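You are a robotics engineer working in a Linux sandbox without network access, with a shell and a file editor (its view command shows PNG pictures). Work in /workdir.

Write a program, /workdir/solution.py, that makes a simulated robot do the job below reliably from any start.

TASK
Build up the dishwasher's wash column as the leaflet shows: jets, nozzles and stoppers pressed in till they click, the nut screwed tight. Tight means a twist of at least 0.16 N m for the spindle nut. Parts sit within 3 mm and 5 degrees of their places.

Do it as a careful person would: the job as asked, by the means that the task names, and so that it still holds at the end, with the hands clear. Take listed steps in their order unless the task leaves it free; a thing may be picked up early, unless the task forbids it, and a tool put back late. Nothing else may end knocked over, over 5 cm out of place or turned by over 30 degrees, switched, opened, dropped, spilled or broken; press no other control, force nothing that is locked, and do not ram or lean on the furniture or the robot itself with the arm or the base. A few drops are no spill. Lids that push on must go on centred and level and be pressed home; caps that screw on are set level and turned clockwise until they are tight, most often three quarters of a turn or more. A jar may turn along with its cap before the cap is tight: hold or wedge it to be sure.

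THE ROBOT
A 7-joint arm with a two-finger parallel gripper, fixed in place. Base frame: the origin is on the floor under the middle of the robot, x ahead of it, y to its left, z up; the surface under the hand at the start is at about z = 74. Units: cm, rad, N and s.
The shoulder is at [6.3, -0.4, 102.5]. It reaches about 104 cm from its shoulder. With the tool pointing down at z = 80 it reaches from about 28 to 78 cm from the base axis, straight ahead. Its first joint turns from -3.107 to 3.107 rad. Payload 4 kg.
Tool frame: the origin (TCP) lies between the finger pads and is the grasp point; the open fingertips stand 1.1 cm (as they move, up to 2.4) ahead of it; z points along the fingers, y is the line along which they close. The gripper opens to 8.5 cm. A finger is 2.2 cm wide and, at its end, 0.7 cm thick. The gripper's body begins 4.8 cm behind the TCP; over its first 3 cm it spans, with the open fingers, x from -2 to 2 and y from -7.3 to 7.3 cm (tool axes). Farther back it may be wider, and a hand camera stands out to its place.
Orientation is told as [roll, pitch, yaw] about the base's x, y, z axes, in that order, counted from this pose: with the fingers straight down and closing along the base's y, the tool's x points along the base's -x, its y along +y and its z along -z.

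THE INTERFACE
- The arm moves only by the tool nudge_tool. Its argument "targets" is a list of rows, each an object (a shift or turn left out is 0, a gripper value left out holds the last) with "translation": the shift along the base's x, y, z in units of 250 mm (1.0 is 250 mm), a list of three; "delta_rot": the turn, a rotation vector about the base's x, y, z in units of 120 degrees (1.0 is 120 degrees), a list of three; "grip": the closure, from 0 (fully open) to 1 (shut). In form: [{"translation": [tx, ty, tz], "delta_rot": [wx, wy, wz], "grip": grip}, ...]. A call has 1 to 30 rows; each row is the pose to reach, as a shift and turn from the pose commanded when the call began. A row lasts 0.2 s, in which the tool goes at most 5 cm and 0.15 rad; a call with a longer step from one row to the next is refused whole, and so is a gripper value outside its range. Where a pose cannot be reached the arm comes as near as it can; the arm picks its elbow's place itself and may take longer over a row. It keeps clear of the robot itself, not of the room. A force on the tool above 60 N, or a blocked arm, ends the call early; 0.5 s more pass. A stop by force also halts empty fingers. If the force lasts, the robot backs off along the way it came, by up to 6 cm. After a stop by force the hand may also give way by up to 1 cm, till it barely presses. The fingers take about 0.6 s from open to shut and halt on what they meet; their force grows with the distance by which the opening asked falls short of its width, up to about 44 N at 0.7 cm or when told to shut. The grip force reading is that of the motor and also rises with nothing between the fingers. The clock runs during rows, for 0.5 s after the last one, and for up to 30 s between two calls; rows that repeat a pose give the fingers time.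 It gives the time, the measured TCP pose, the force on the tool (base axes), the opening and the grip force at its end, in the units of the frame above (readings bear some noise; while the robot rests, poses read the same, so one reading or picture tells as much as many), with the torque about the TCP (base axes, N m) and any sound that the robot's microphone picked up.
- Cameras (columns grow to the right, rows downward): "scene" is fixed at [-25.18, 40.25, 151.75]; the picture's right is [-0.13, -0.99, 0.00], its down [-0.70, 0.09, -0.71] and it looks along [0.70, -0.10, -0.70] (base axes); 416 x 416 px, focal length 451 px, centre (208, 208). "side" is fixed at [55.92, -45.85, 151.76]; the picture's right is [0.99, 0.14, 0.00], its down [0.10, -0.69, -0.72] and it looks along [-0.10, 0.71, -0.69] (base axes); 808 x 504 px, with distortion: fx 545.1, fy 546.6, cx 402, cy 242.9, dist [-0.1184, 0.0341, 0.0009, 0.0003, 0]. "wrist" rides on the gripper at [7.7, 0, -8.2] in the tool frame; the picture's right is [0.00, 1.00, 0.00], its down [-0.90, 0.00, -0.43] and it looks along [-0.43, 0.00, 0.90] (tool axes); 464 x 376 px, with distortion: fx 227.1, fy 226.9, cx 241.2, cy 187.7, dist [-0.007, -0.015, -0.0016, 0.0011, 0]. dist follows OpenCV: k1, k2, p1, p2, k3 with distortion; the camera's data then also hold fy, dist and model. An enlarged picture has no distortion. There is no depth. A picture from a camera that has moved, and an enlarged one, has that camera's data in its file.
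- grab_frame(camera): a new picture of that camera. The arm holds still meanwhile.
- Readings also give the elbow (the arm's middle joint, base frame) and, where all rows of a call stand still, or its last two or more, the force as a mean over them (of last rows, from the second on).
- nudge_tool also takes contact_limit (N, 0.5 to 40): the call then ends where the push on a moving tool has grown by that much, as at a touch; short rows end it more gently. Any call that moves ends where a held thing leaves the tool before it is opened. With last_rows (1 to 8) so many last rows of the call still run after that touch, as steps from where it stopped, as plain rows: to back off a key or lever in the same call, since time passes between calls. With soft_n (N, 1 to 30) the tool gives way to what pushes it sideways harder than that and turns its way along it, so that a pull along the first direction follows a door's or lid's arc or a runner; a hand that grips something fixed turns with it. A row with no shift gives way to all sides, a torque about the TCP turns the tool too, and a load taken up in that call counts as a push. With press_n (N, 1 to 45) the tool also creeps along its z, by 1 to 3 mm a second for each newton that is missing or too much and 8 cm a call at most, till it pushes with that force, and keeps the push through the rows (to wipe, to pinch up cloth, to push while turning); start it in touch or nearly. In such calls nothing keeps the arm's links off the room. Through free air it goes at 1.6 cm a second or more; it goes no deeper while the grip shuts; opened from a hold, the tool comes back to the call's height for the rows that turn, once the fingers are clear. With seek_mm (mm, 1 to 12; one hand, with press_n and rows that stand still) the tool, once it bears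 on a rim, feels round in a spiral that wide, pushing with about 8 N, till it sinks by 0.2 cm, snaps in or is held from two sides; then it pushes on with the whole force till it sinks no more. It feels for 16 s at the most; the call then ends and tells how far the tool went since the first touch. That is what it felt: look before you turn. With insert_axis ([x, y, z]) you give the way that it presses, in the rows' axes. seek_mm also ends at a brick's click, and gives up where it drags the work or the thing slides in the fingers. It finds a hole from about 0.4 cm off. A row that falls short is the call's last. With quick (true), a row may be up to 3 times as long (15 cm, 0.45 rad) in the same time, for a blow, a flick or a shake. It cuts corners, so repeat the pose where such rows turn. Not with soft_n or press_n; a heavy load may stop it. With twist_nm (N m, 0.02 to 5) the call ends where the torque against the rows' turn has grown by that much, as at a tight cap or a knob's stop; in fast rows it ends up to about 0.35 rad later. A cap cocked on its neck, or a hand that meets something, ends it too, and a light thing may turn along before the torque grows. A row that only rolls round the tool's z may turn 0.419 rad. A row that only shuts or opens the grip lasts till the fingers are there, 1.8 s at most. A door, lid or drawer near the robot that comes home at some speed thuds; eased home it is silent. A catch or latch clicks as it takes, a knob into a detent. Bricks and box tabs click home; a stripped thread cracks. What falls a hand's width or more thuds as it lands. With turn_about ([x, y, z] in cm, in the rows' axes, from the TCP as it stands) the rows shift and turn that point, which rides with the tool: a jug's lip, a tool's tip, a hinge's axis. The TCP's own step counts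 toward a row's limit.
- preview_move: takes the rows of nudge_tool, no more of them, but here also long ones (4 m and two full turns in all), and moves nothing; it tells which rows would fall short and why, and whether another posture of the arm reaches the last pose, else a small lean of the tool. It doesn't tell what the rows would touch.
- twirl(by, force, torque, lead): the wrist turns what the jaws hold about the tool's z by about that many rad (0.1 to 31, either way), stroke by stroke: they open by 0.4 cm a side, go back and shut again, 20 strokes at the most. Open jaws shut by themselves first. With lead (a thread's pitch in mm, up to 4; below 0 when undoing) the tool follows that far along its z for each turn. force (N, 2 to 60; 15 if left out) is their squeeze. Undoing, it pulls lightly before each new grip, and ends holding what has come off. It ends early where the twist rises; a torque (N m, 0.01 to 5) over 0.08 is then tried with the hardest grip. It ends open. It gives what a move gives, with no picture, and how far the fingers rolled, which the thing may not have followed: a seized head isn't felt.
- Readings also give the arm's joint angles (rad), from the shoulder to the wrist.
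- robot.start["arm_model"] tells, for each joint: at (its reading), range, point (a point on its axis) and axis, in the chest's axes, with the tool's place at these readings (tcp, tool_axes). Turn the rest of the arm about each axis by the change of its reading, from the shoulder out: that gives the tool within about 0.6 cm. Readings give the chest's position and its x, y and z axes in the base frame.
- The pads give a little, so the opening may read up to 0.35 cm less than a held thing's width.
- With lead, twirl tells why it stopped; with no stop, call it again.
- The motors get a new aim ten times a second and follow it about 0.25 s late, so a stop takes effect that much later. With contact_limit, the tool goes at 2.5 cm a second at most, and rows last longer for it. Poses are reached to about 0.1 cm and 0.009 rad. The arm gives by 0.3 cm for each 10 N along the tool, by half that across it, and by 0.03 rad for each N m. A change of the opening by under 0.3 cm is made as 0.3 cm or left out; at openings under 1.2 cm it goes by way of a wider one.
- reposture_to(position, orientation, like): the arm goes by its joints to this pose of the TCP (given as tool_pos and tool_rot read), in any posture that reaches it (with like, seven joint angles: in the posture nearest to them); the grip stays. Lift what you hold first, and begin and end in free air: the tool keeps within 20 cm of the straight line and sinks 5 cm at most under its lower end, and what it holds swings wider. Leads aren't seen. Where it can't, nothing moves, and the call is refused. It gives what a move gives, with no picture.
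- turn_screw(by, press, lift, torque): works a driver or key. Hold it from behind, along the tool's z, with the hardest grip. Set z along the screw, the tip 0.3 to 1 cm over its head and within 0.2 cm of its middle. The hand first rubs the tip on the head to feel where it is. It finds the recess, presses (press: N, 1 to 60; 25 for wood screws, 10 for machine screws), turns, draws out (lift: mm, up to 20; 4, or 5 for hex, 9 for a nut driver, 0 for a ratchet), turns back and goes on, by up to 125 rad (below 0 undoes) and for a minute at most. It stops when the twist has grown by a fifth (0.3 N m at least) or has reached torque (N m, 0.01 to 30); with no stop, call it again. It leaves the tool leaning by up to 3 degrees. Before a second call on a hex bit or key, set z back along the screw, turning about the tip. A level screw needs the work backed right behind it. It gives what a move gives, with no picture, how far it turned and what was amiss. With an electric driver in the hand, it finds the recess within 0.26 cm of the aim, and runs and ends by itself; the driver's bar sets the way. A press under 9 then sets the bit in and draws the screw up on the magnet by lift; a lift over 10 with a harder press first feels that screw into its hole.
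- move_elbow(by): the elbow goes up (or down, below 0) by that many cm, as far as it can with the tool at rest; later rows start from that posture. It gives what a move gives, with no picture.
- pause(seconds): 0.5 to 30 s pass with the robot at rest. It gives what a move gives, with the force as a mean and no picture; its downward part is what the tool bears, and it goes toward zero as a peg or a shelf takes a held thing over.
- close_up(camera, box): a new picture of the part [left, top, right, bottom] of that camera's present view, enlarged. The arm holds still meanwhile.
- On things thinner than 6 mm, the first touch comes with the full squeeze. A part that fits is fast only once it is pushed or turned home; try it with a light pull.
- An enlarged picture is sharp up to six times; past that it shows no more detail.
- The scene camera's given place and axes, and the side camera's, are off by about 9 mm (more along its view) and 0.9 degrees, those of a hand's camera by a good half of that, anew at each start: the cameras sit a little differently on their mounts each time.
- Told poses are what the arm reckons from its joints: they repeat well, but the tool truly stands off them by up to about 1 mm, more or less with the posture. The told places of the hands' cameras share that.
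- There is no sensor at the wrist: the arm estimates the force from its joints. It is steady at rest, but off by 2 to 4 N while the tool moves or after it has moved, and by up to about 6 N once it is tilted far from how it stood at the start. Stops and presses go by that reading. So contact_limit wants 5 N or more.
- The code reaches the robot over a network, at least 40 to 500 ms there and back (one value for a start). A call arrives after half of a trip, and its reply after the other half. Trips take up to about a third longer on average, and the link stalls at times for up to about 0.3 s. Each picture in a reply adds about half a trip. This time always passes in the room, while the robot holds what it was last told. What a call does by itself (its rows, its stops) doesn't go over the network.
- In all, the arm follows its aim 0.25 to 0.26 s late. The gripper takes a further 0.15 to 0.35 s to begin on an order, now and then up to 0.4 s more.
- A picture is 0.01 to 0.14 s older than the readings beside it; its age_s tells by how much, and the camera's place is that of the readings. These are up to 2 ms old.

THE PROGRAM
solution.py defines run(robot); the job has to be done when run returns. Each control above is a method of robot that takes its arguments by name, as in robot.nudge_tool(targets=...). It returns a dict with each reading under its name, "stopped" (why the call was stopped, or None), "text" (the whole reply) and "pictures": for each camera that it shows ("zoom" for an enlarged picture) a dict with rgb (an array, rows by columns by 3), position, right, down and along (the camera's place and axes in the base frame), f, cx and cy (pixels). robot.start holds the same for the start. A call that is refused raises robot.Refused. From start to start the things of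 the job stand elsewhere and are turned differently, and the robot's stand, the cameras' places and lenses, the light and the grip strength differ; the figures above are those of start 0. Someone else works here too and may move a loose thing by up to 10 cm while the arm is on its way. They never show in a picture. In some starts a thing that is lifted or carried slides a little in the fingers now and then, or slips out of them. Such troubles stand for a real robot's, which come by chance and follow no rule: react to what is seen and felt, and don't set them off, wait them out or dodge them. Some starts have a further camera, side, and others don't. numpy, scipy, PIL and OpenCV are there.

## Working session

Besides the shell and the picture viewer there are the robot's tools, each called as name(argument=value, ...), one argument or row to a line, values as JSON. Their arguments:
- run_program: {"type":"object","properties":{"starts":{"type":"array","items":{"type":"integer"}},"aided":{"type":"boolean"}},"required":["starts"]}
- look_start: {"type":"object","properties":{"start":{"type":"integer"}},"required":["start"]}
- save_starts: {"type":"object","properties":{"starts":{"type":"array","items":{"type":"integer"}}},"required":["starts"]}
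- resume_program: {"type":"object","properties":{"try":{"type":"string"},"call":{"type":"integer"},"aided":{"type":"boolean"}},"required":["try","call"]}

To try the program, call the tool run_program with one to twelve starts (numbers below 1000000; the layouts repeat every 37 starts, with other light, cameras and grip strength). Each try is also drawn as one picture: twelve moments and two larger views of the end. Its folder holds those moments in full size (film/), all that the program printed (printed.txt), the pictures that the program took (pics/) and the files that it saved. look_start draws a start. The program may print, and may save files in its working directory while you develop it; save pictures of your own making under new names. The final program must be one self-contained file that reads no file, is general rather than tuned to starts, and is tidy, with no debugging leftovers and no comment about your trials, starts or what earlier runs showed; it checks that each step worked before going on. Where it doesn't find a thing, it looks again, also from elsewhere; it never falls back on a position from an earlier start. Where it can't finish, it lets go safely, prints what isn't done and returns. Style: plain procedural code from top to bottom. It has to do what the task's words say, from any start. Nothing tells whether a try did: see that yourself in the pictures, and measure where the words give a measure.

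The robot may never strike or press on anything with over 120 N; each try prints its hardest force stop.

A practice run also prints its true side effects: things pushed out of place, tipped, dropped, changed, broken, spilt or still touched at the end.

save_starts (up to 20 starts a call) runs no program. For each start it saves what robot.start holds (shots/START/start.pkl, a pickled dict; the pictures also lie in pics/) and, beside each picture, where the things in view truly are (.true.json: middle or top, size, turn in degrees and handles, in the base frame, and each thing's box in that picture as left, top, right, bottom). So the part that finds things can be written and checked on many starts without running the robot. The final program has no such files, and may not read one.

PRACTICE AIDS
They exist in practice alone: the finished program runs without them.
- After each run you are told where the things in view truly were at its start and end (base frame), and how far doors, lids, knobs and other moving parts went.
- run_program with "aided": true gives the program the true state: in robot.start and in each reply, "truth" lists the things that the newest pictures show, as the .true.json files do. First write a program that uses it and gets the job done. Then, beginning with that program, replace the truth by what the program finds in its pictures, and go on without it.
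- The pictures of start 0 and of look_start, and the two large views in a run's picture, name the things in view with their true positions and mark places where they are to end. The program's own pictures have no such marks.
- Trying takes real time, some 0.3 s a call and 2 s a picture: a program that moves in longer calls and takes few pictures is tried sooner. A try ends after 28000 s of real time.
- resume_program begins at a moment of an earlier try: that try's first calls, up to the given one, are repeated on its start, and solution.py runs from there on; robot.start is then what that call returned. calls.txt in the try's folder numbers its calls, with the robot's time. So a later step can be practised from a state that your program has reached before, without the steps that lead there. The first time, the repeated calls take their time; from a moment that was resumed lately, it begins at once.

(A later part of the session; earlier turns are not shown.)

View /workdir/m.png

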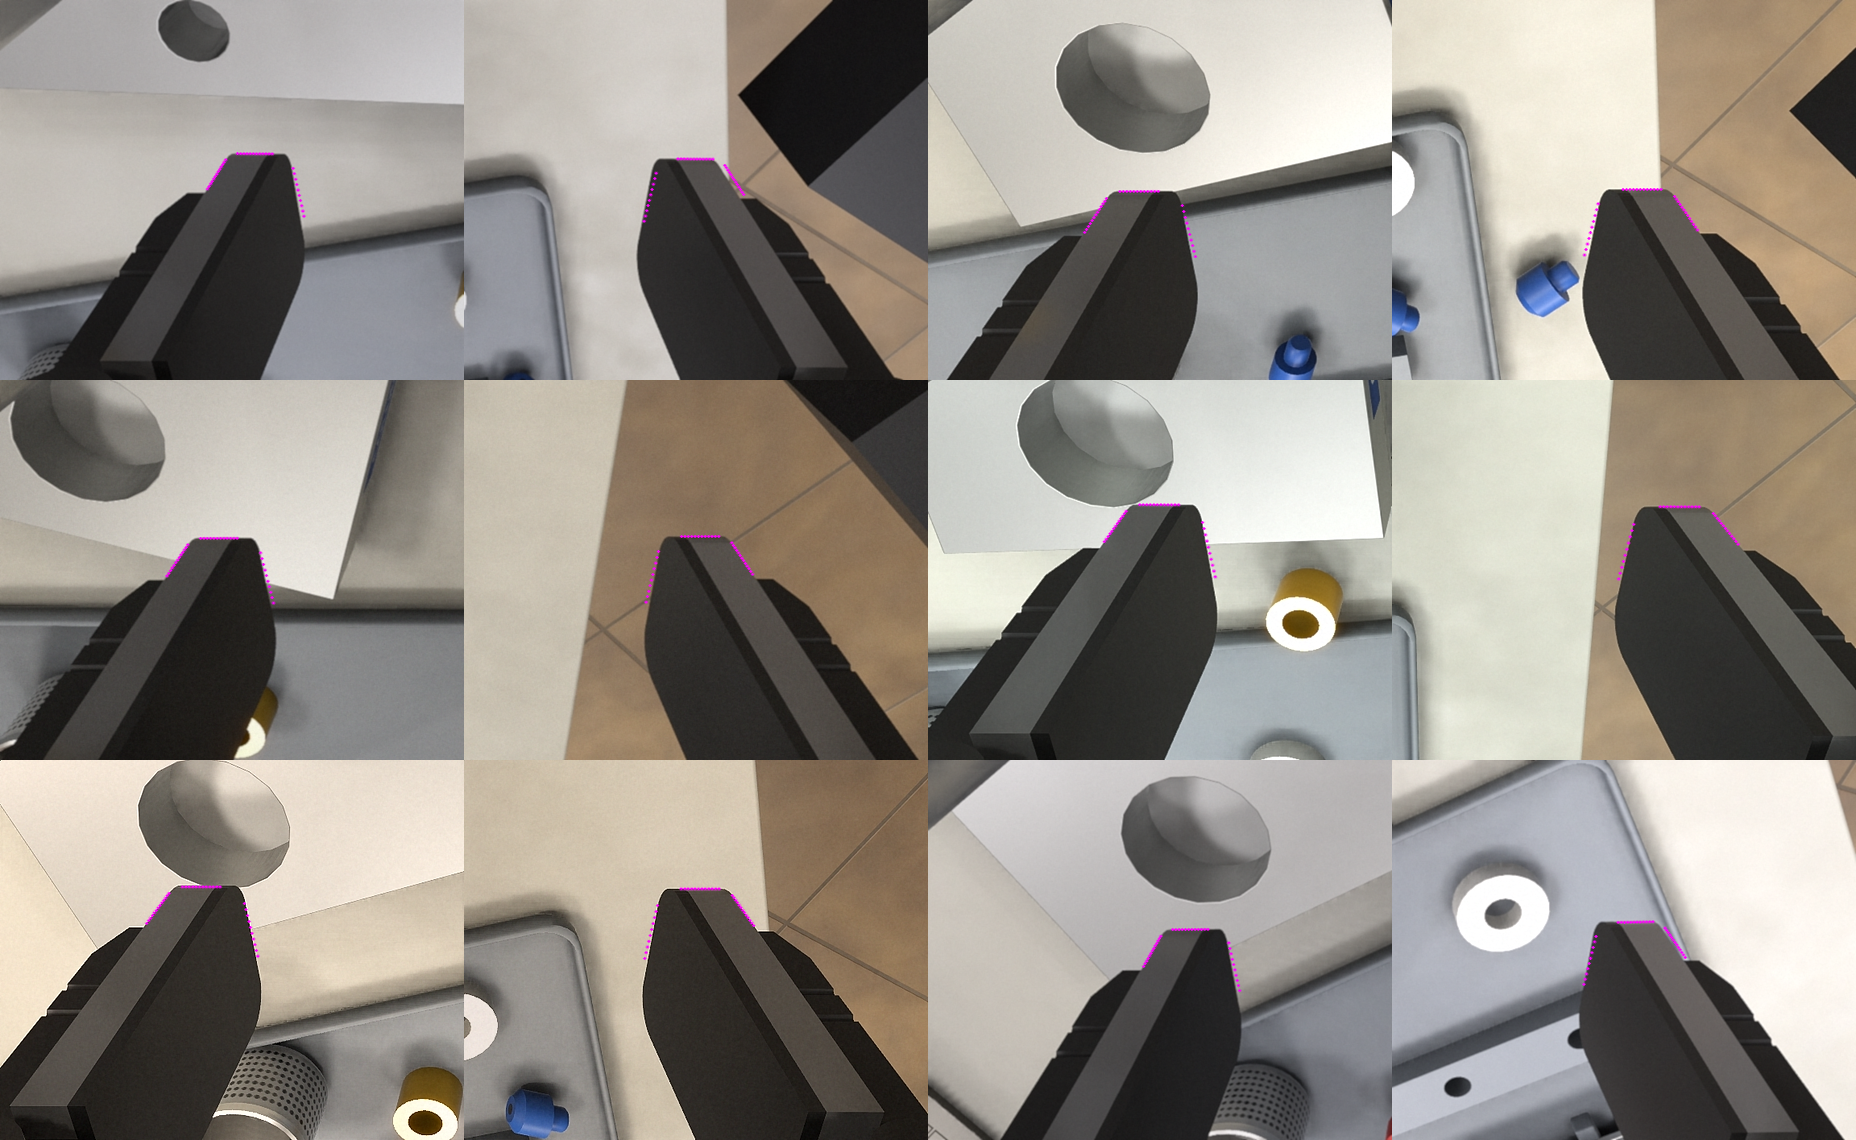

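```bash
cd /workdir; ls; ls dev; cat dev/a_head.py dev/b_geom.py dev/c_pic.py
```

```text
dev
m.png
m1.png
m_scene0.png
m_scene1.png
pics
runs
shots
solution.py
start0
a_head.py
b_geom.py
base.py
c_pic.py
cal0.npy
cal1.py
cal12.npy
cal19.npy
cal2.py
cal3.npy
cal3.py
cal4.npy
cal6.npy
d_hand.py
e1.py
e2.py
e_cal.py
err0.npy
err12.npy
err19.npy
err3.npy
err4.npy
err6.npy
geo1.py
lib.py
mont.py
vis0.py
"""Builds up the dishwasher's wash column in the order of the leaflet.

Lengths are in cm, angles in rad, forces in N. A pose is a position and a rotation matrix. The
hand's attitude is told by its heading (where the side with the camera points) and its lean about
the closing line (above 0 the camera is on the upper side).
"""
import cv2
import numpy as np
from scipy.optimize import least_squares
from scipy.spatial.transform import Rotation

UP = np.array([0.0, 0.0, 1.0])

# Turned parts as (radius, height) outlines. Height 0 is the face that a part is seated on.
PROFILE = {
    'jet': [(0, -0.8), (0.33, -0.8), (0.45, -0.68), (0.45, 0), (0.8, 0), (0.8, 1.1), (0.48, 1.4), (0, 1.4)],
    'nozzle': [(0, -0.8), (0.2, -0.8), (0.32, -0.68), (0.32, 0), (0.7, 0), (0.7, 1.1), (0.42, 1.4), (0, 1.4)],
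    'stopper': [(0, -0.8), (0.48, -0.8), (0.6, -0.68), (0.6, 0), (1.0, 0), (1.0, 1.1), (0, 1.3)],
    'bung': [(0, -2.0), (0.88, -2.0), (1.0, -1.88), (1.0, 0), (1.3, 0), (1.3, 1.45), (1.15, 1.6), (0, 1.6)],
    'ring': [(0.65, 0), (1.6, 0), (1.6, 0.8), (0.65, 0.8)],
    'bush': [(0.65, 0), (1.2, 0), (1.2, 1.6), (0.65, 1.6)],
    'nut': [(0.55, 0), (1.5, 0), (1.5, 1.6), (0.55, 1.6)],
    'cup': [(0, 0), (2.15, 0), (2.15, 3.4), (1.95, 3.4), (1.95, 0.2), (0, 0.2)],
}
# Spray arms, from the middle of the upper face; holes are (distance from the hub, radius).
ARM = {
    'wash arm': dict(length=32.0, width=3.0, depth=1.6, hub=(1.5, 1.0), holes=[(5.2, 0.52), (10.0, 0.52), (14.4, 0.67)]),
    'rinse arm': dict(length=29.0, width=2.2, depth=1.2, hub=(1.15, 0.8), holes=[(6.5, 0.38), (13.0, 0.38)]),
}
# The column, from the middle of its block's upper face.
BLOCK = (20.0, 14.0, 3.0)
CUP_WELLS, CUP_WELL_RADIUS = [(6.2, 1.2), (-6.2, 1.2)], 2.275
BUNG_WELL, BUNG_WELL_RADIUS = (0.0, -4.7), 1.075
BOSS_HEIGHT, SPINDLE_HEIGHT = 2.0, 11.35

state = {}


# ---------------------------------------------------------------- geometry

def wrap(angle):
    return (angle + np.pi) % (2 * np.pi) - np.pi


def unit(vector):
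    return vector / np.linalg.norm(vector, axis=-1, keepdims=True)


def flat(angle):
    return np.array([np.cos(angle), np.sin(angle), 0.0])


def bearing(vector):
    return np.arctan2(vector[1], vector[0])


def turned(vector):
    return Rotation.from_rotvec(vector).as_matrix()


def turn_between(first, second):
    return Rotation.from_matrix(second @ first.T).as_rotvec()


def frame_along(axis):
    """A rotation whose z is the given axis."""
    side = unit(np.cross([1, 0, 0] if abs(axis[2]) > 0.7 else UP, axis))
    return np.stack([side, np.cross(axis, side), axis], 1)


def circle(x, y, z, radius, count=32):
    """Edge samples, each a point and its tangent."""
    a = (np.arange(count) + 0.5) * 2 * np.pi / count
    return np.stack([x + radius * np.cos(a), y + radius * np.sin(a), z + 0 * a, -np.sin(a), np.cos(a), 0 * a], 1)


def segment(start, end, spacing):
    start, run = np.array(start, float), np.subtract(end, start)
    count = max(2, int(np.linalg.norm(run) / spacing))
    return np.hstack([start + np.outer((np.arange(count) + 0.5) / count, run), np.tile(unit(run), (count, 1))])


def rectangle(length, width, z, spacing=0.5):
    corners = [(a * length / 2, b * width / 2, z) for a, b in ((-1, -1), (1, -1), (1, 1), (-1, 1))]
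    return np.vstack([segment(corners[i - 1], corners[i], spacing) for i in range(4)])


def placed(edges, pos, rot):
    return np.hstack([edges[:, :3] @ rot.T + pos, edges[:, 3:] @ rot.T])


def inside_part(kind, points):
    """Which points, in a turned part's own frame, lie in its material."""
    if ('section', kind) not in state:
        section = np.zeros((400, 150), np.uint8)
        cv2.fillPoly(section, [np.int32(np.round(np.array(PROFILE[kind]) * 50 + [0, 150]))], 1)
        state['section', kind] = cv2.erode(section, np.ones((3, 3), np.uint8)) > 0
    r = np.clip(np.hypot(points[..., 0], points[..., 1]) * 50 + 0.5, 0, 149).astype(int)
    return state['section', kind][np.clip(points[..., 2] * 50 + 150.5, 0, 399).astype(int), r]


def outline(kind, eye):
    """The edges of a thing that show from the point eye, both in the thing's own frame."""
    if kind == 'column':
        return np.vstack([rectangle(*BLOCK[:2], 0), circle(*BUNG_WELL, 0, BUNG_WELL_RADIUS, 24),
                          circle(0, 0, BOSS_HEIGHT, 1.7, 24), circle(0, 0, SPINDLE_HEIGHT, 0.5, 16)]
                         + [circle(x, y, 0, CUP_WELL_RADIUS, 40) for x, y in CUP_WELLS])
    if kind in ARM:
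        arm = ARM[kind]
        radius, height = arm['hub']
        rim = rectangle(arm['length'], arm['width'], 0, 0.3)
        return np.vstack([rim[np.abs(rim[:, 0]) > radius + 0.5], circle(0, 0, height, radius), circle(0, 0, height, 0.67, 20)]
                         + [circle(side * x, 0, 0, r, 20) for x, r in arm['holes'] for side in (-1, 1)])
    profile = PROFILE[kind]
    edges = [circle(0, 0, z, r, int(16 + 20 * r)) for r, z in profile if r > 0]
    for (r0, z0), (r1, z1) in zip(profile, profile[1:]):
        if z1 - z0 > 0.25:
            cosine = (r0 + (r1 - r0) * (eye[2] - z0) / (z1 - z0)) / max(np.hypot(eye[0], eye[1]), 1e-6)
            for side in (-1, 1) if abs(cosine) < 1 else ():
                way = flat(bearing(eye) + side * np.arccos(cosine))
                edges.append(segment(r0 * way + z0 * UP, r1 * way + z1 * UP, 0.1))
    edges = np.vstack(edges)
    sight = edges[:, None, :3] + np.geomspace(0.08, 5, 30)[:, None] * unit(eye - edges[:, :3])[:, None]
    return edges[~inside_part(kind, sight).any(1)]


# ---------------------------------------------------------------- pictures

def as_view(picture):
    """A picture with its camera's place as told, and as corrected by the calibration."""
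    left, _, right = np.linalg.svd(np.stack([picture['right'], picture['down'], picture['along']], 1))
    view = dict(picture, told=(np.array(picture['position'], float), left @ right), hand=(state['pos'], state['rot']),
                width=state['width'], smooth=cv2.GaussianBlur(picture['rgb'].astype(np.float32), (0, 0), 1.0))
    return corrected(view, state['camera error'])


def corrected(view, error):
    pos, rot = view['told']
    return dict(view, pos=pos + rot @ error[:3], rot=rot @ turned(error[3:]))


def project(view, points):
    local = (np.asarray(points, float) - view['pos']) @ view['rot']
    depth = np.maximum(local[..., 2], 1e-3)
    return np.stack([view['cx'] - 0.5 + view['f'] * local[..., 0] / depth,
                     view['cy'] - 0.5 + view['f'] * local[..., 1] / depth], -1)


def sight_lines(view, pixels):
    x, y = np.moveaxis((np.asarray(pixels, float) + 0.5 - [view['cx'], view['cy']]) / view['f'], -1, 0)
    return unit(np.stack([x, y, np.ones_like(x)], -1) @ view['rot'].T)


def on_level(view, pixels, z):
    rays = sight_lines(view, pixels)
    return view['pos'] + rays * ((z - view['pos'][2]) / rays[..., 2])[..., None]


def in_picture(view, pixels, margin=0):
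    height, width = view['rgb'].shape[:2]
    return np.all((pixels >= margin) & (pixels <= [width - 1 - margin, height - 1 - margin]), -1)


def sample(image, pixels):
    pixels = np.clip(pixels, -9, 9999).astype(np.float32)
    return cv2.remap(image, pixels[..., 0], pixels[..., 1], cv2.INTER_LINEAR)


def pixels_and_normals(view, edges):
    pixels = project(view, edges[:, :3])
    along = unit(project(view, edges[:, :3] + 0.01 * edges[:, 3:]) - pixels + 1e-9)
    return pixels, along[:, ::-1] * [1, -1]


def snap(view, edges, reach, shift=0):
    """For each edge sample: the picture's nearest clear edge, its normal and a weight."""
    pixels, normals = pixels_and_normals(view, edges)
    pixels = pixels + shift
    steps = np.arange(-int(reach) - 3, int(reach) + 4)
    strip = sum(sample(view['smooth'], pixels[:, None] + steps[:, None] * normals[:, None] + aside * (normals[:, ::-1] * [-1, 1])[:, None])
                for aside in (-1.5, 0, 1.5)) / 3
    slope = np.linalg.norm(strip[:, 2:] - strip[:, :-2], axis=-1) / 2
    middle, steps = slope[:, 1:-1], steps[2:-2]
    merit = np.sqrt(middle) * (middle >= slope[:, :-2]) * (middle > slope[:, 2:]) * np.exp(-0.5 * (steps / reach) ** 2)
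    best, rows = merit.argmax(1), np.arange(len(edges))
    before, peak, after = (slope[rows, best + k] for k in range(3))
    offset = steps[best] + np.clip(0.5 * (before - after) / np.minimum(before - 2 * peak + after, -1e-6), -0.5, 0.5)
    weight = np.clip((peak - 1.0) / 3, 0, 1) * (merit.max(1) > 0) * in_picture(view, pixels, reach + 4)
    return pixels + offset[:, None] * normals, normals, weight


def best_shift(view, edges, reach, stride=2):
    """The shift in the picture that lays the edge samples best on its edges, and how well (0 to 1)."""
    if ('grain', stride) not in view:
        soft = cv2.GaussianBlur(view['smooth'], (0, 0), 0.5 * stride)
        dx, dy = (cv2.Sobel(soft, cv2.CV_32F, *order)[::stride, ::stride] / 8 for order in ((1, 0), (0, 1)))
        scale = (dx * dx + dy * dy).sum(-1) + 4
        view['grain', stride] = np.dstack([(dx * dx - dy * dy).sum(-1) / scale, 2 * (dx * dy).sum(-1) / scale])
    pixels, normals = pixels_and_normals(view, edges)
    count = int(reach / stride)
    cells = np.round(pixels / stride).astype(int)
    grain = cv2.copyMakeBorder(view['grain', stride], *[2 * count] * 4, cv2.BORDER_CONSTANT)
    total = np.zeros((2 * count + 1, 2 * count + 1), np.float32)
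    for (x, y), (nx, ny) in zip(cells + count, normals):
        patch = grain[y:y + 2 * count + 1, x:x + 2 * count + 1]
        if min(x, y) >= 0 and patch.shape[:2] == total.shape:
            total += patch[..., 0] * np.float32(nx * nx - ny * ny) + patch[..., 1] * np.float32(2 * nx * ny)
    y, x = np.unravel_index(total.argmax(), total.shape)
    return stride * np.array([x - count, y - count]), total.max() / len(edges)


def behind_fingers(view, points):
    """Which points the fingers hide in a picture of the hand's camera."""
    pos, rot = view['hand']
    eye, local = (view['pos'] - pos) @ rot, (points - pos) @ rot
    hidden = np.zeros(len(points), bool)
    for low, high in hand_boxes(view['width'])[:FINGER_BOXES]:
        near, far = np.sort([(low - 0.06 - eye) / (local - eye + 1e-9), (high + 0.06 - eye) / (local - eye + 1e-9)], 0)
        hidden |= near.max(1) < np.minimum(far.min(1), 1)
    return hidden


def seen_edges(view, kind, pos, rot, hidden=None):
    """The edge samples of a thing that show in the view, in the thing's own frame."""
    edges = outline(kind, (view['pos'] - pos) @ rot)
    points = edges[:, :3] @ rot.T + pos
    keep = ~behind_fingers(view, points) & in_picture(view, project(view, points), 6)
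    return edges[keep if hidden is None else keep & ~hidden(view, edges[:, :3])]


def fit(views, kind, pos, rot, play, reaches=(5, 3, 2, 2), axes=np.eye(3), shifts=None, hidden=None):
    """Lays a thing's outline on the edges in the views.

    play tells how far it may be from the given pose, in shifts along and turns about the axes.
    Returns the pose and the share of the outline that the pictures bear out.
    """
    change, stiffness = np.zeros(6), 1 / np.array(play, float) ** 2
    start_pos, start_rot, share = pos, rot, 0.0
    for index, reach in enumerate(reaches):
        marks = []
        for number, view in enumerate(views):
            edges = seen_edges(view, kind, pos, rot, hidden)
            if len(edges) > 4:
                shift = shifts[number] if shifts and index == 0 else 0
                marks.append((view, edges[:, :3], *snap(view, placed(edges, pos, rot), reach, shift)))
        if not marks:
            return pos, rot, 0.0
        for tolerance in (20 * reach if shifts and index == 0 else reach, reach / 2, reach / 3):
            rows, errors = [], []
            for view, points, found, normals, _ in marks:
                lever = points @ rot.T
                pixels = project(view, pos + lever)
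                slope = np.stack([((project(view, pos + lever + 0.01 * way) - pixels) * normals).sum(1) * 100 for way in axes.T], 1)
                rows.append(np.hstack([slope, np.cross(lever @ axes, slope)]))
                errors.append(((found - pixels) * normals).sum(1))
            rows, errors, clear = np.vstack(rows), np.concatenate(errors), np.concatenate([m[4] for m in marks])
            weights = 0.3 * clear / (1 + (errors / tolerance) ** 2) ** 2
            change += np.linalg.solve(rows.T @ (weights[:, None] * rows) + np.diag(stiffness), rows.T @ (weights * errors) - stiffness * change)
            pos, rot = start_pos + axes @ change[:3], turned(axes @ change[3:]) @ start_rot
        share = np.mean(clear * (np.abs(errors) < 1.2))
    return pos, rot, share
```

```bash
cd /workdir; cat dev/d_hand.py dev/e_cal.py dev/lib.py dev/mont.py
```

```text
# ---------------------------------------------------------------- the hand

SHOULDER = np.array([6.0, 0.0, 102.5])
UPPER_ARM, FOREARM, WRIST_TO_TOOL = 42.1, 31.4, 31.0
CAMERA = np.array([7.7, 0.0, -8.2])
FULL_WIDTH, PAD_HALF_WIDTH = 8.5, 1.1
FINGER_BOXES = 7


def tip_reach(width):
    """How far the fingertips stand ahead of the tool point at this opening."""
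    return np.interp(width, [0, 1.7, 3.0, 4.3, 6.0, 7.3, 8.5], [2.4, 2.39, 2.32, 2.19, 1.88, 1.55, 1.1])


def hand_boxes(width):
    """The hand as boxes in the tool frame: pads, fingers, links and palm, then wrist, camera and plug."""
    tip, half = tip_reach(width), width / 2
    boxes = []
    for x, inner, outer, back, front in ((1.1, half, half + 0.75, tip - 3.75, tip), (0.8, half + 0.7, half + 1.45, tip - 3.75, tip - 0.9),
                                         (1.95, max(half - 1.6, 0.1), 6.3 + half / 4, -7.8, tip - 3.6)):
        boxes += [([-x, inner, back], [x, outer, front]), ([-x, -outer, back], [x, -inner, front])]
    boxes += [([-2.0, -4.0, -8.0], [2.0, 4.0, -4.8]), ([-4.0, -4.0, -12.0], [4.0, 4.0, -7.8]), ([-4.7, -4.7, -36.0], [4.7, 4.7, -12.0]),
              ([4.0, -1.4, -11.2], [10.1, 1.4, -7.5]), ([4.0, -4.6, -16.0], [7.6, 4.6, -11.2]), ([-6.4, -1.6, -13.0], [-4.0, 1.6, -8.4])]
    return np.array(boxes)


def attitude(heading, lean=0.0):
    return turned((heading + np.pi) * UP) @ turned([0, lean, 0]) @ np.diag([-1.0, 1.0, -1.0])


def heading_of(rot):
    return bearing(rot[:, 1]) + np.pi / 2


def lean_of(rot):
    return np.arctan2(rot[:, 2] @ flat(heading_of(rot)), -rot[2, 2])


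def azimuth(pos):
    return bearing(pos - SHOULDER)


def posture(pos, rot):
    """The joint angles for a tool pose with the elbow up, or None beyond the arm's reach."""
    wrist = pos - WRIST_TO_TOOL * rot[:, 2] - SHOULDER
    span = np.linalg.norm(wrist)
    if not 28 < span < UPPER_ARM + FOREARM - 0.6:
        return None
    elbow = np.arccos((span ** 2 - UPPER_ARM ** 2 - FOREARM ** 2) / (2 * UPPER_ARM * FOREARM))
    shoulder = np.arccos(wrist[2] / span) - np.arctan2(FOREARM * np.sin(elbow), UPPER_ARM + FOREARM * np.cos(elbow))
    turn = bearing(wrist)
    forearm = np.sin(shoulder + elbow) * flat(turn) + np.cos(shoulder + elbow) * UP
    level, hinge = flat(turn + np.pi / 2), unit(np.cross(forearm, rot[:, 2]) + 1e-9)
    return np.array([turn, shoulder, 0.0, elbow, np.arctan2(np.cross(hinge, level) @ forearm, hinge @ level),
                     np.arccos(forearm @ rot[:, 2]), np.arctan2(hinge @ rot[:, 0], -hinge @ rot[:, 1])])


def reachable(pos, rot):
    joints = posture(pos, rot)
    return joints is not None and abs(joints[4]) < 2.2 and 0.3 < joints[5] < 1.95 and abs(joints[6]) < 2.85


def act(name, **arguments):
    reply = getattr(state['robot'], name)(**arguments)
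    take_readings(reply)
    return reply


def take_readings(reply):
    if 'tool_pos' in reply:
        state['pos'], state['width'] = np.array(reply['tool_pos'], float), reply['width']
        state['rot'] = Rotation.from_euler('xyz', reply['tool_rot']).as_matrix() @ np.diag([-1.0, 1.0, -1.0])
        state['aim'], state['reply'] = (state['pos'], state['rot']), reply


def follow(path, width=None, **options):
    """Takes the tool through the poses of the path. Returns the last reply."""
    while path:
        pos, rot = state['aim']
        rows = []
        for to_pos, to_rot in path[:30]:
            turn = turn_between(rot, to_rot)
            if np.linalg.norm(turn) > 2.8:
                break
            rows.append({'translation': ((to_pos - pos) / 25).tolist(), 'delta_rot': (turn / np.radians(120)).tolist()})
            if width is not None:
                rows[-1]['grip'] = float(np.clip(1 - width / FULL_WIDTH, 0, 1))
        reply = act('nudge_tool', targets=rows, **options)
        (pos, rot), path = path[len(rows) - 1], path[len(rows):]
        if reply['stopped']:
            break
        if np.linalg.norm(pos - state['pos']) < 0.13 and np.linalg.norm(turn_between(rot, state['rot'])) < 0.013:
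            state['aim'] = (pos, rot)
        elif path and np.linalg.norm(pos - state['pos']) > 0.6:
            break
    return reply


def route(start, end, step=4.0):
    """Poses on the straight way between two poses; the hand turns the way that its wrist can."""
    ends = [np.array([azimuth(pos) + wrap(heading_of(rot) - azimuth(pos)), lean_of(rot)]) for pos, rot in (start, end)]
    if np.linalg.norm(turn_between(start[1], end[1])) < 0.3:
        ends[1][0] = ends[0][0] + wrap(ends[1][0] - ends[0][0])
    count = int(max(np.linalg.norm(end[0] - start[0]) / step, np.linalg.norm(ends[1] - ends[0]) / 0.125)) + 1
    return [(start[0] + share * (end[0] - start[0]), attitude(*(ends[0] + share * (ends[1] - ends[0]))))
            for share in np.arange(1, count) / count] + [end]


def move(pos, rot=None, width=None, step=4.0, **options):
    return follow(route(state['aim'], (np.array(pos, float), state['aim'][1] if rot is None else rot), step), width, **options)


def shift(offset, step=4.0, **options):
    return move(state['aim'][0] + offset, None, step=step, **options)


def settle(pos, rot):
    """Goes to a pose and trims what the arm misses of it."""
    move(pos, rot)
    for _ in range(3):
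        miss = pos - state['pos']
        if np.abs(miss).max() < 0.055 and np.linalg.norm(turn_between(rot, state['rot'])) < 0.011:
            break
        move(state['aim'][0] + np.clip(miss, -0.04, 0.04) if np.abs(miss).max() < 0.1 else pos, rot)
    return np.linalg.norm(pos - state['pos']) < 0.2


def set_width(width):
    return follow([state['aim']], width)


def picture_of(point, span):
    """An enlarged picture from the hand's camera, about span cm wide at the point."""
    lens = state['lens']
    view = corrected(dict(lens, told=(state['pos'] + state['rot'] @ lens['pos'], state['rot'] @ lens['rot'])), state['camera error'])
    size = np.array(lens['size'], float)
    half = size / 2 * np.clip(span * lens['f'] / ((point - view['pos']) @ view['rot'][:, 2]) / size[0], 1 / 6, 0.95)
    middle = np.clip(project(view, point), half, size - half)
    aim = state['aim']
    picture = act('close_up', camera='wrist', box=np.r_[middle - half, middle + half].tolist())['pictures']['zoom']
    state['aim'] = aim
    return as_view(picture)


def note_lens(picture):
    axes = np.stack([picture['right'], picture['down'], picture['along']], 1)
    state['lens'] = dict(pos=(picture['position'] - state['pos']) @ state['rot'], rot=state['rot'].T @ axes, f=picture['f'],
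                         cx=picture['cx'], cy=picture['cy'], size=picture['rgb'].shape[1::-1])


# ---------------------------------------------------------------- calibration

def fingertip_edges(view, side):
    """The outline of one open pad's end as the hand's camera sees it."""
    edges = np.vstack([segment((1.1, side * 4.35, 0.66), (1.1, side * 4.85, 0.66), 0.04),
                       segment((1.1, side * 4.935, 0.55), (1.1, side * 4.935, -0.1), 0.05),
                       segment((0.7, side * 4.25, 0.95), (-0.3, side * 4.25, 1.05), 0.1)])
    return placed(edges, *view['hand'])


def solve_camera(finger_views, column_views, pos, yaw):
    """The hand camera's mounting error and the column's pose, from pictures of the fingertips and the column."""
    guess = np.r_[state['camera error'], pos, yaw]

    def outlines(x):
        column = placed(outline('column', None), x[6:9], turned(x[9] * UP))
        return ([(view, fingertip_edges(view, side), 3.0) for view, side in finger_views]
                + [(view, column, 1.0) for view in column_views])

    def misses(x, marks):
        return np.concatenate([((project(corrected(view, x[:6]), edges[:, :3]) - found) * normals).sum(1) * weight * trust * np.r_[np.ones(24), np.zeros(len(edges) - 24)] ** (trust > 1)
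                               for (view, edges, trust), (found, normals, weight) in zip(outlines(x), marks)] + [x[:3], x[3:6] * 60])

    for index, reach in enumerate((4, 4, 3, 2, 2)):
        marks = []
        for view, edges, trust in outlines(guess):
            view = corrected(view, guess[:6])
            marks.append(snap(view, edges, reach, best_shift(view, edges, view['f'] / (11 if trust > 1 else 15))[0] if index == 0 else 0))
        result = least_squares(misses, guess, args=(marks,), loss='soft_l1' if index == 0 else 'cauchy', f_scale=1.0, x_scale='jac')
        guess = result.x
    return guess, result
import glob
for f in sorted(glob.glob('/workdir/dev/[a-y]_*.py')): exec(compile(open(f).read(),f,'exec'))
from mont import mont, load
from vis0 import truth, grid
np.set_printoptions(precision=3,suppress=True,linewidth=170)
def old_view(d):
    state.update(pos=d['p'],rot=d['R'],width=d['width']); return as_view(d)
def draw(v,m,s=2,im=None,col=(255,0,255)):
    if im is None: im=cv2.resize(v['rgb'],None,fx=s,fy=s,interpolation=cv2.INTER_CUBIC)
    for u in project(v,m[:,:3]):
        if np.abs(u).max()<5000: cv2.circle(im,tuple(int(round(x)) for x in ((u+0.5)*s-0.5)*16),14,col,-1,cv2.LINE_AA,4)
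    return im
import sys,pickle,cv2,numpy as np,glob
def mont(ims,cols,out='/workdir/m.png',labels=None,scale=1):
    ims=[cv2.resize(i,None,fx=scale,fy=scale,interpolation=cv2.INTER_AREA if scale<1 else cv2.INTER_CUBIC) if scale!=1 else i for i in ims]
    h=max(i.shape[0] for i in ims); w=max(i.shape[1] for i in ims)
    rows=(len(ims)+cols-1)//cols
    M=np.zeros((h*rows,w*cols,3),np.uint8)
    for k,i in enumerate(ims):
        if i.ndim==2: i=np.dstack([i]*3)
        i=np.ascontiguousarray(i).copy()
        if labels: cv2.putText(i,str(labels[k]),(3,14),0,0.5,(0,0,0),3); cv2.putText(i,str(labels[k]),(3,14),0,0.5,(255,255,0),1)
        M[k//cols*h:k//cols*h+i.shape[0],k%cols*w:k%cols*w+i.shape[1]]=i
    cv2.imwrite(out,M[:,:,::-1])
def load(name):
    L=pickle.load(open(glob.glob('/workdir/runs/'+name)[0]+'/log.pkl','rb'))
    for d in L:
        if 'jpg' in d: d['rgb']=cv2.imdecode(d['jpg'],1)
    return L
if __name__=='__main__':
    L=load(sys.argv[1])
    a=sys.argv[2]
    idx=eval(a) if a[0] in '[r' and a[:4] in ('rang',) or a[0]=='[' else [i for i,d in enumerate(L) if any(x in d['tag'] for x in a.split(','))]
    cols=int(sys.argv[3]) if len(sys.argv)>3 else 4
    sc=float(sys.argv[4]) if len(sys.argv)>4 else 1
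    mont([L[i]['rgb'] for i in idx],cols,sys.argv[5] if len(sys.argv)>5 else '/workdir/m.png',[f"{i} {L[i]['tag']}" for i in idx],sc)
```

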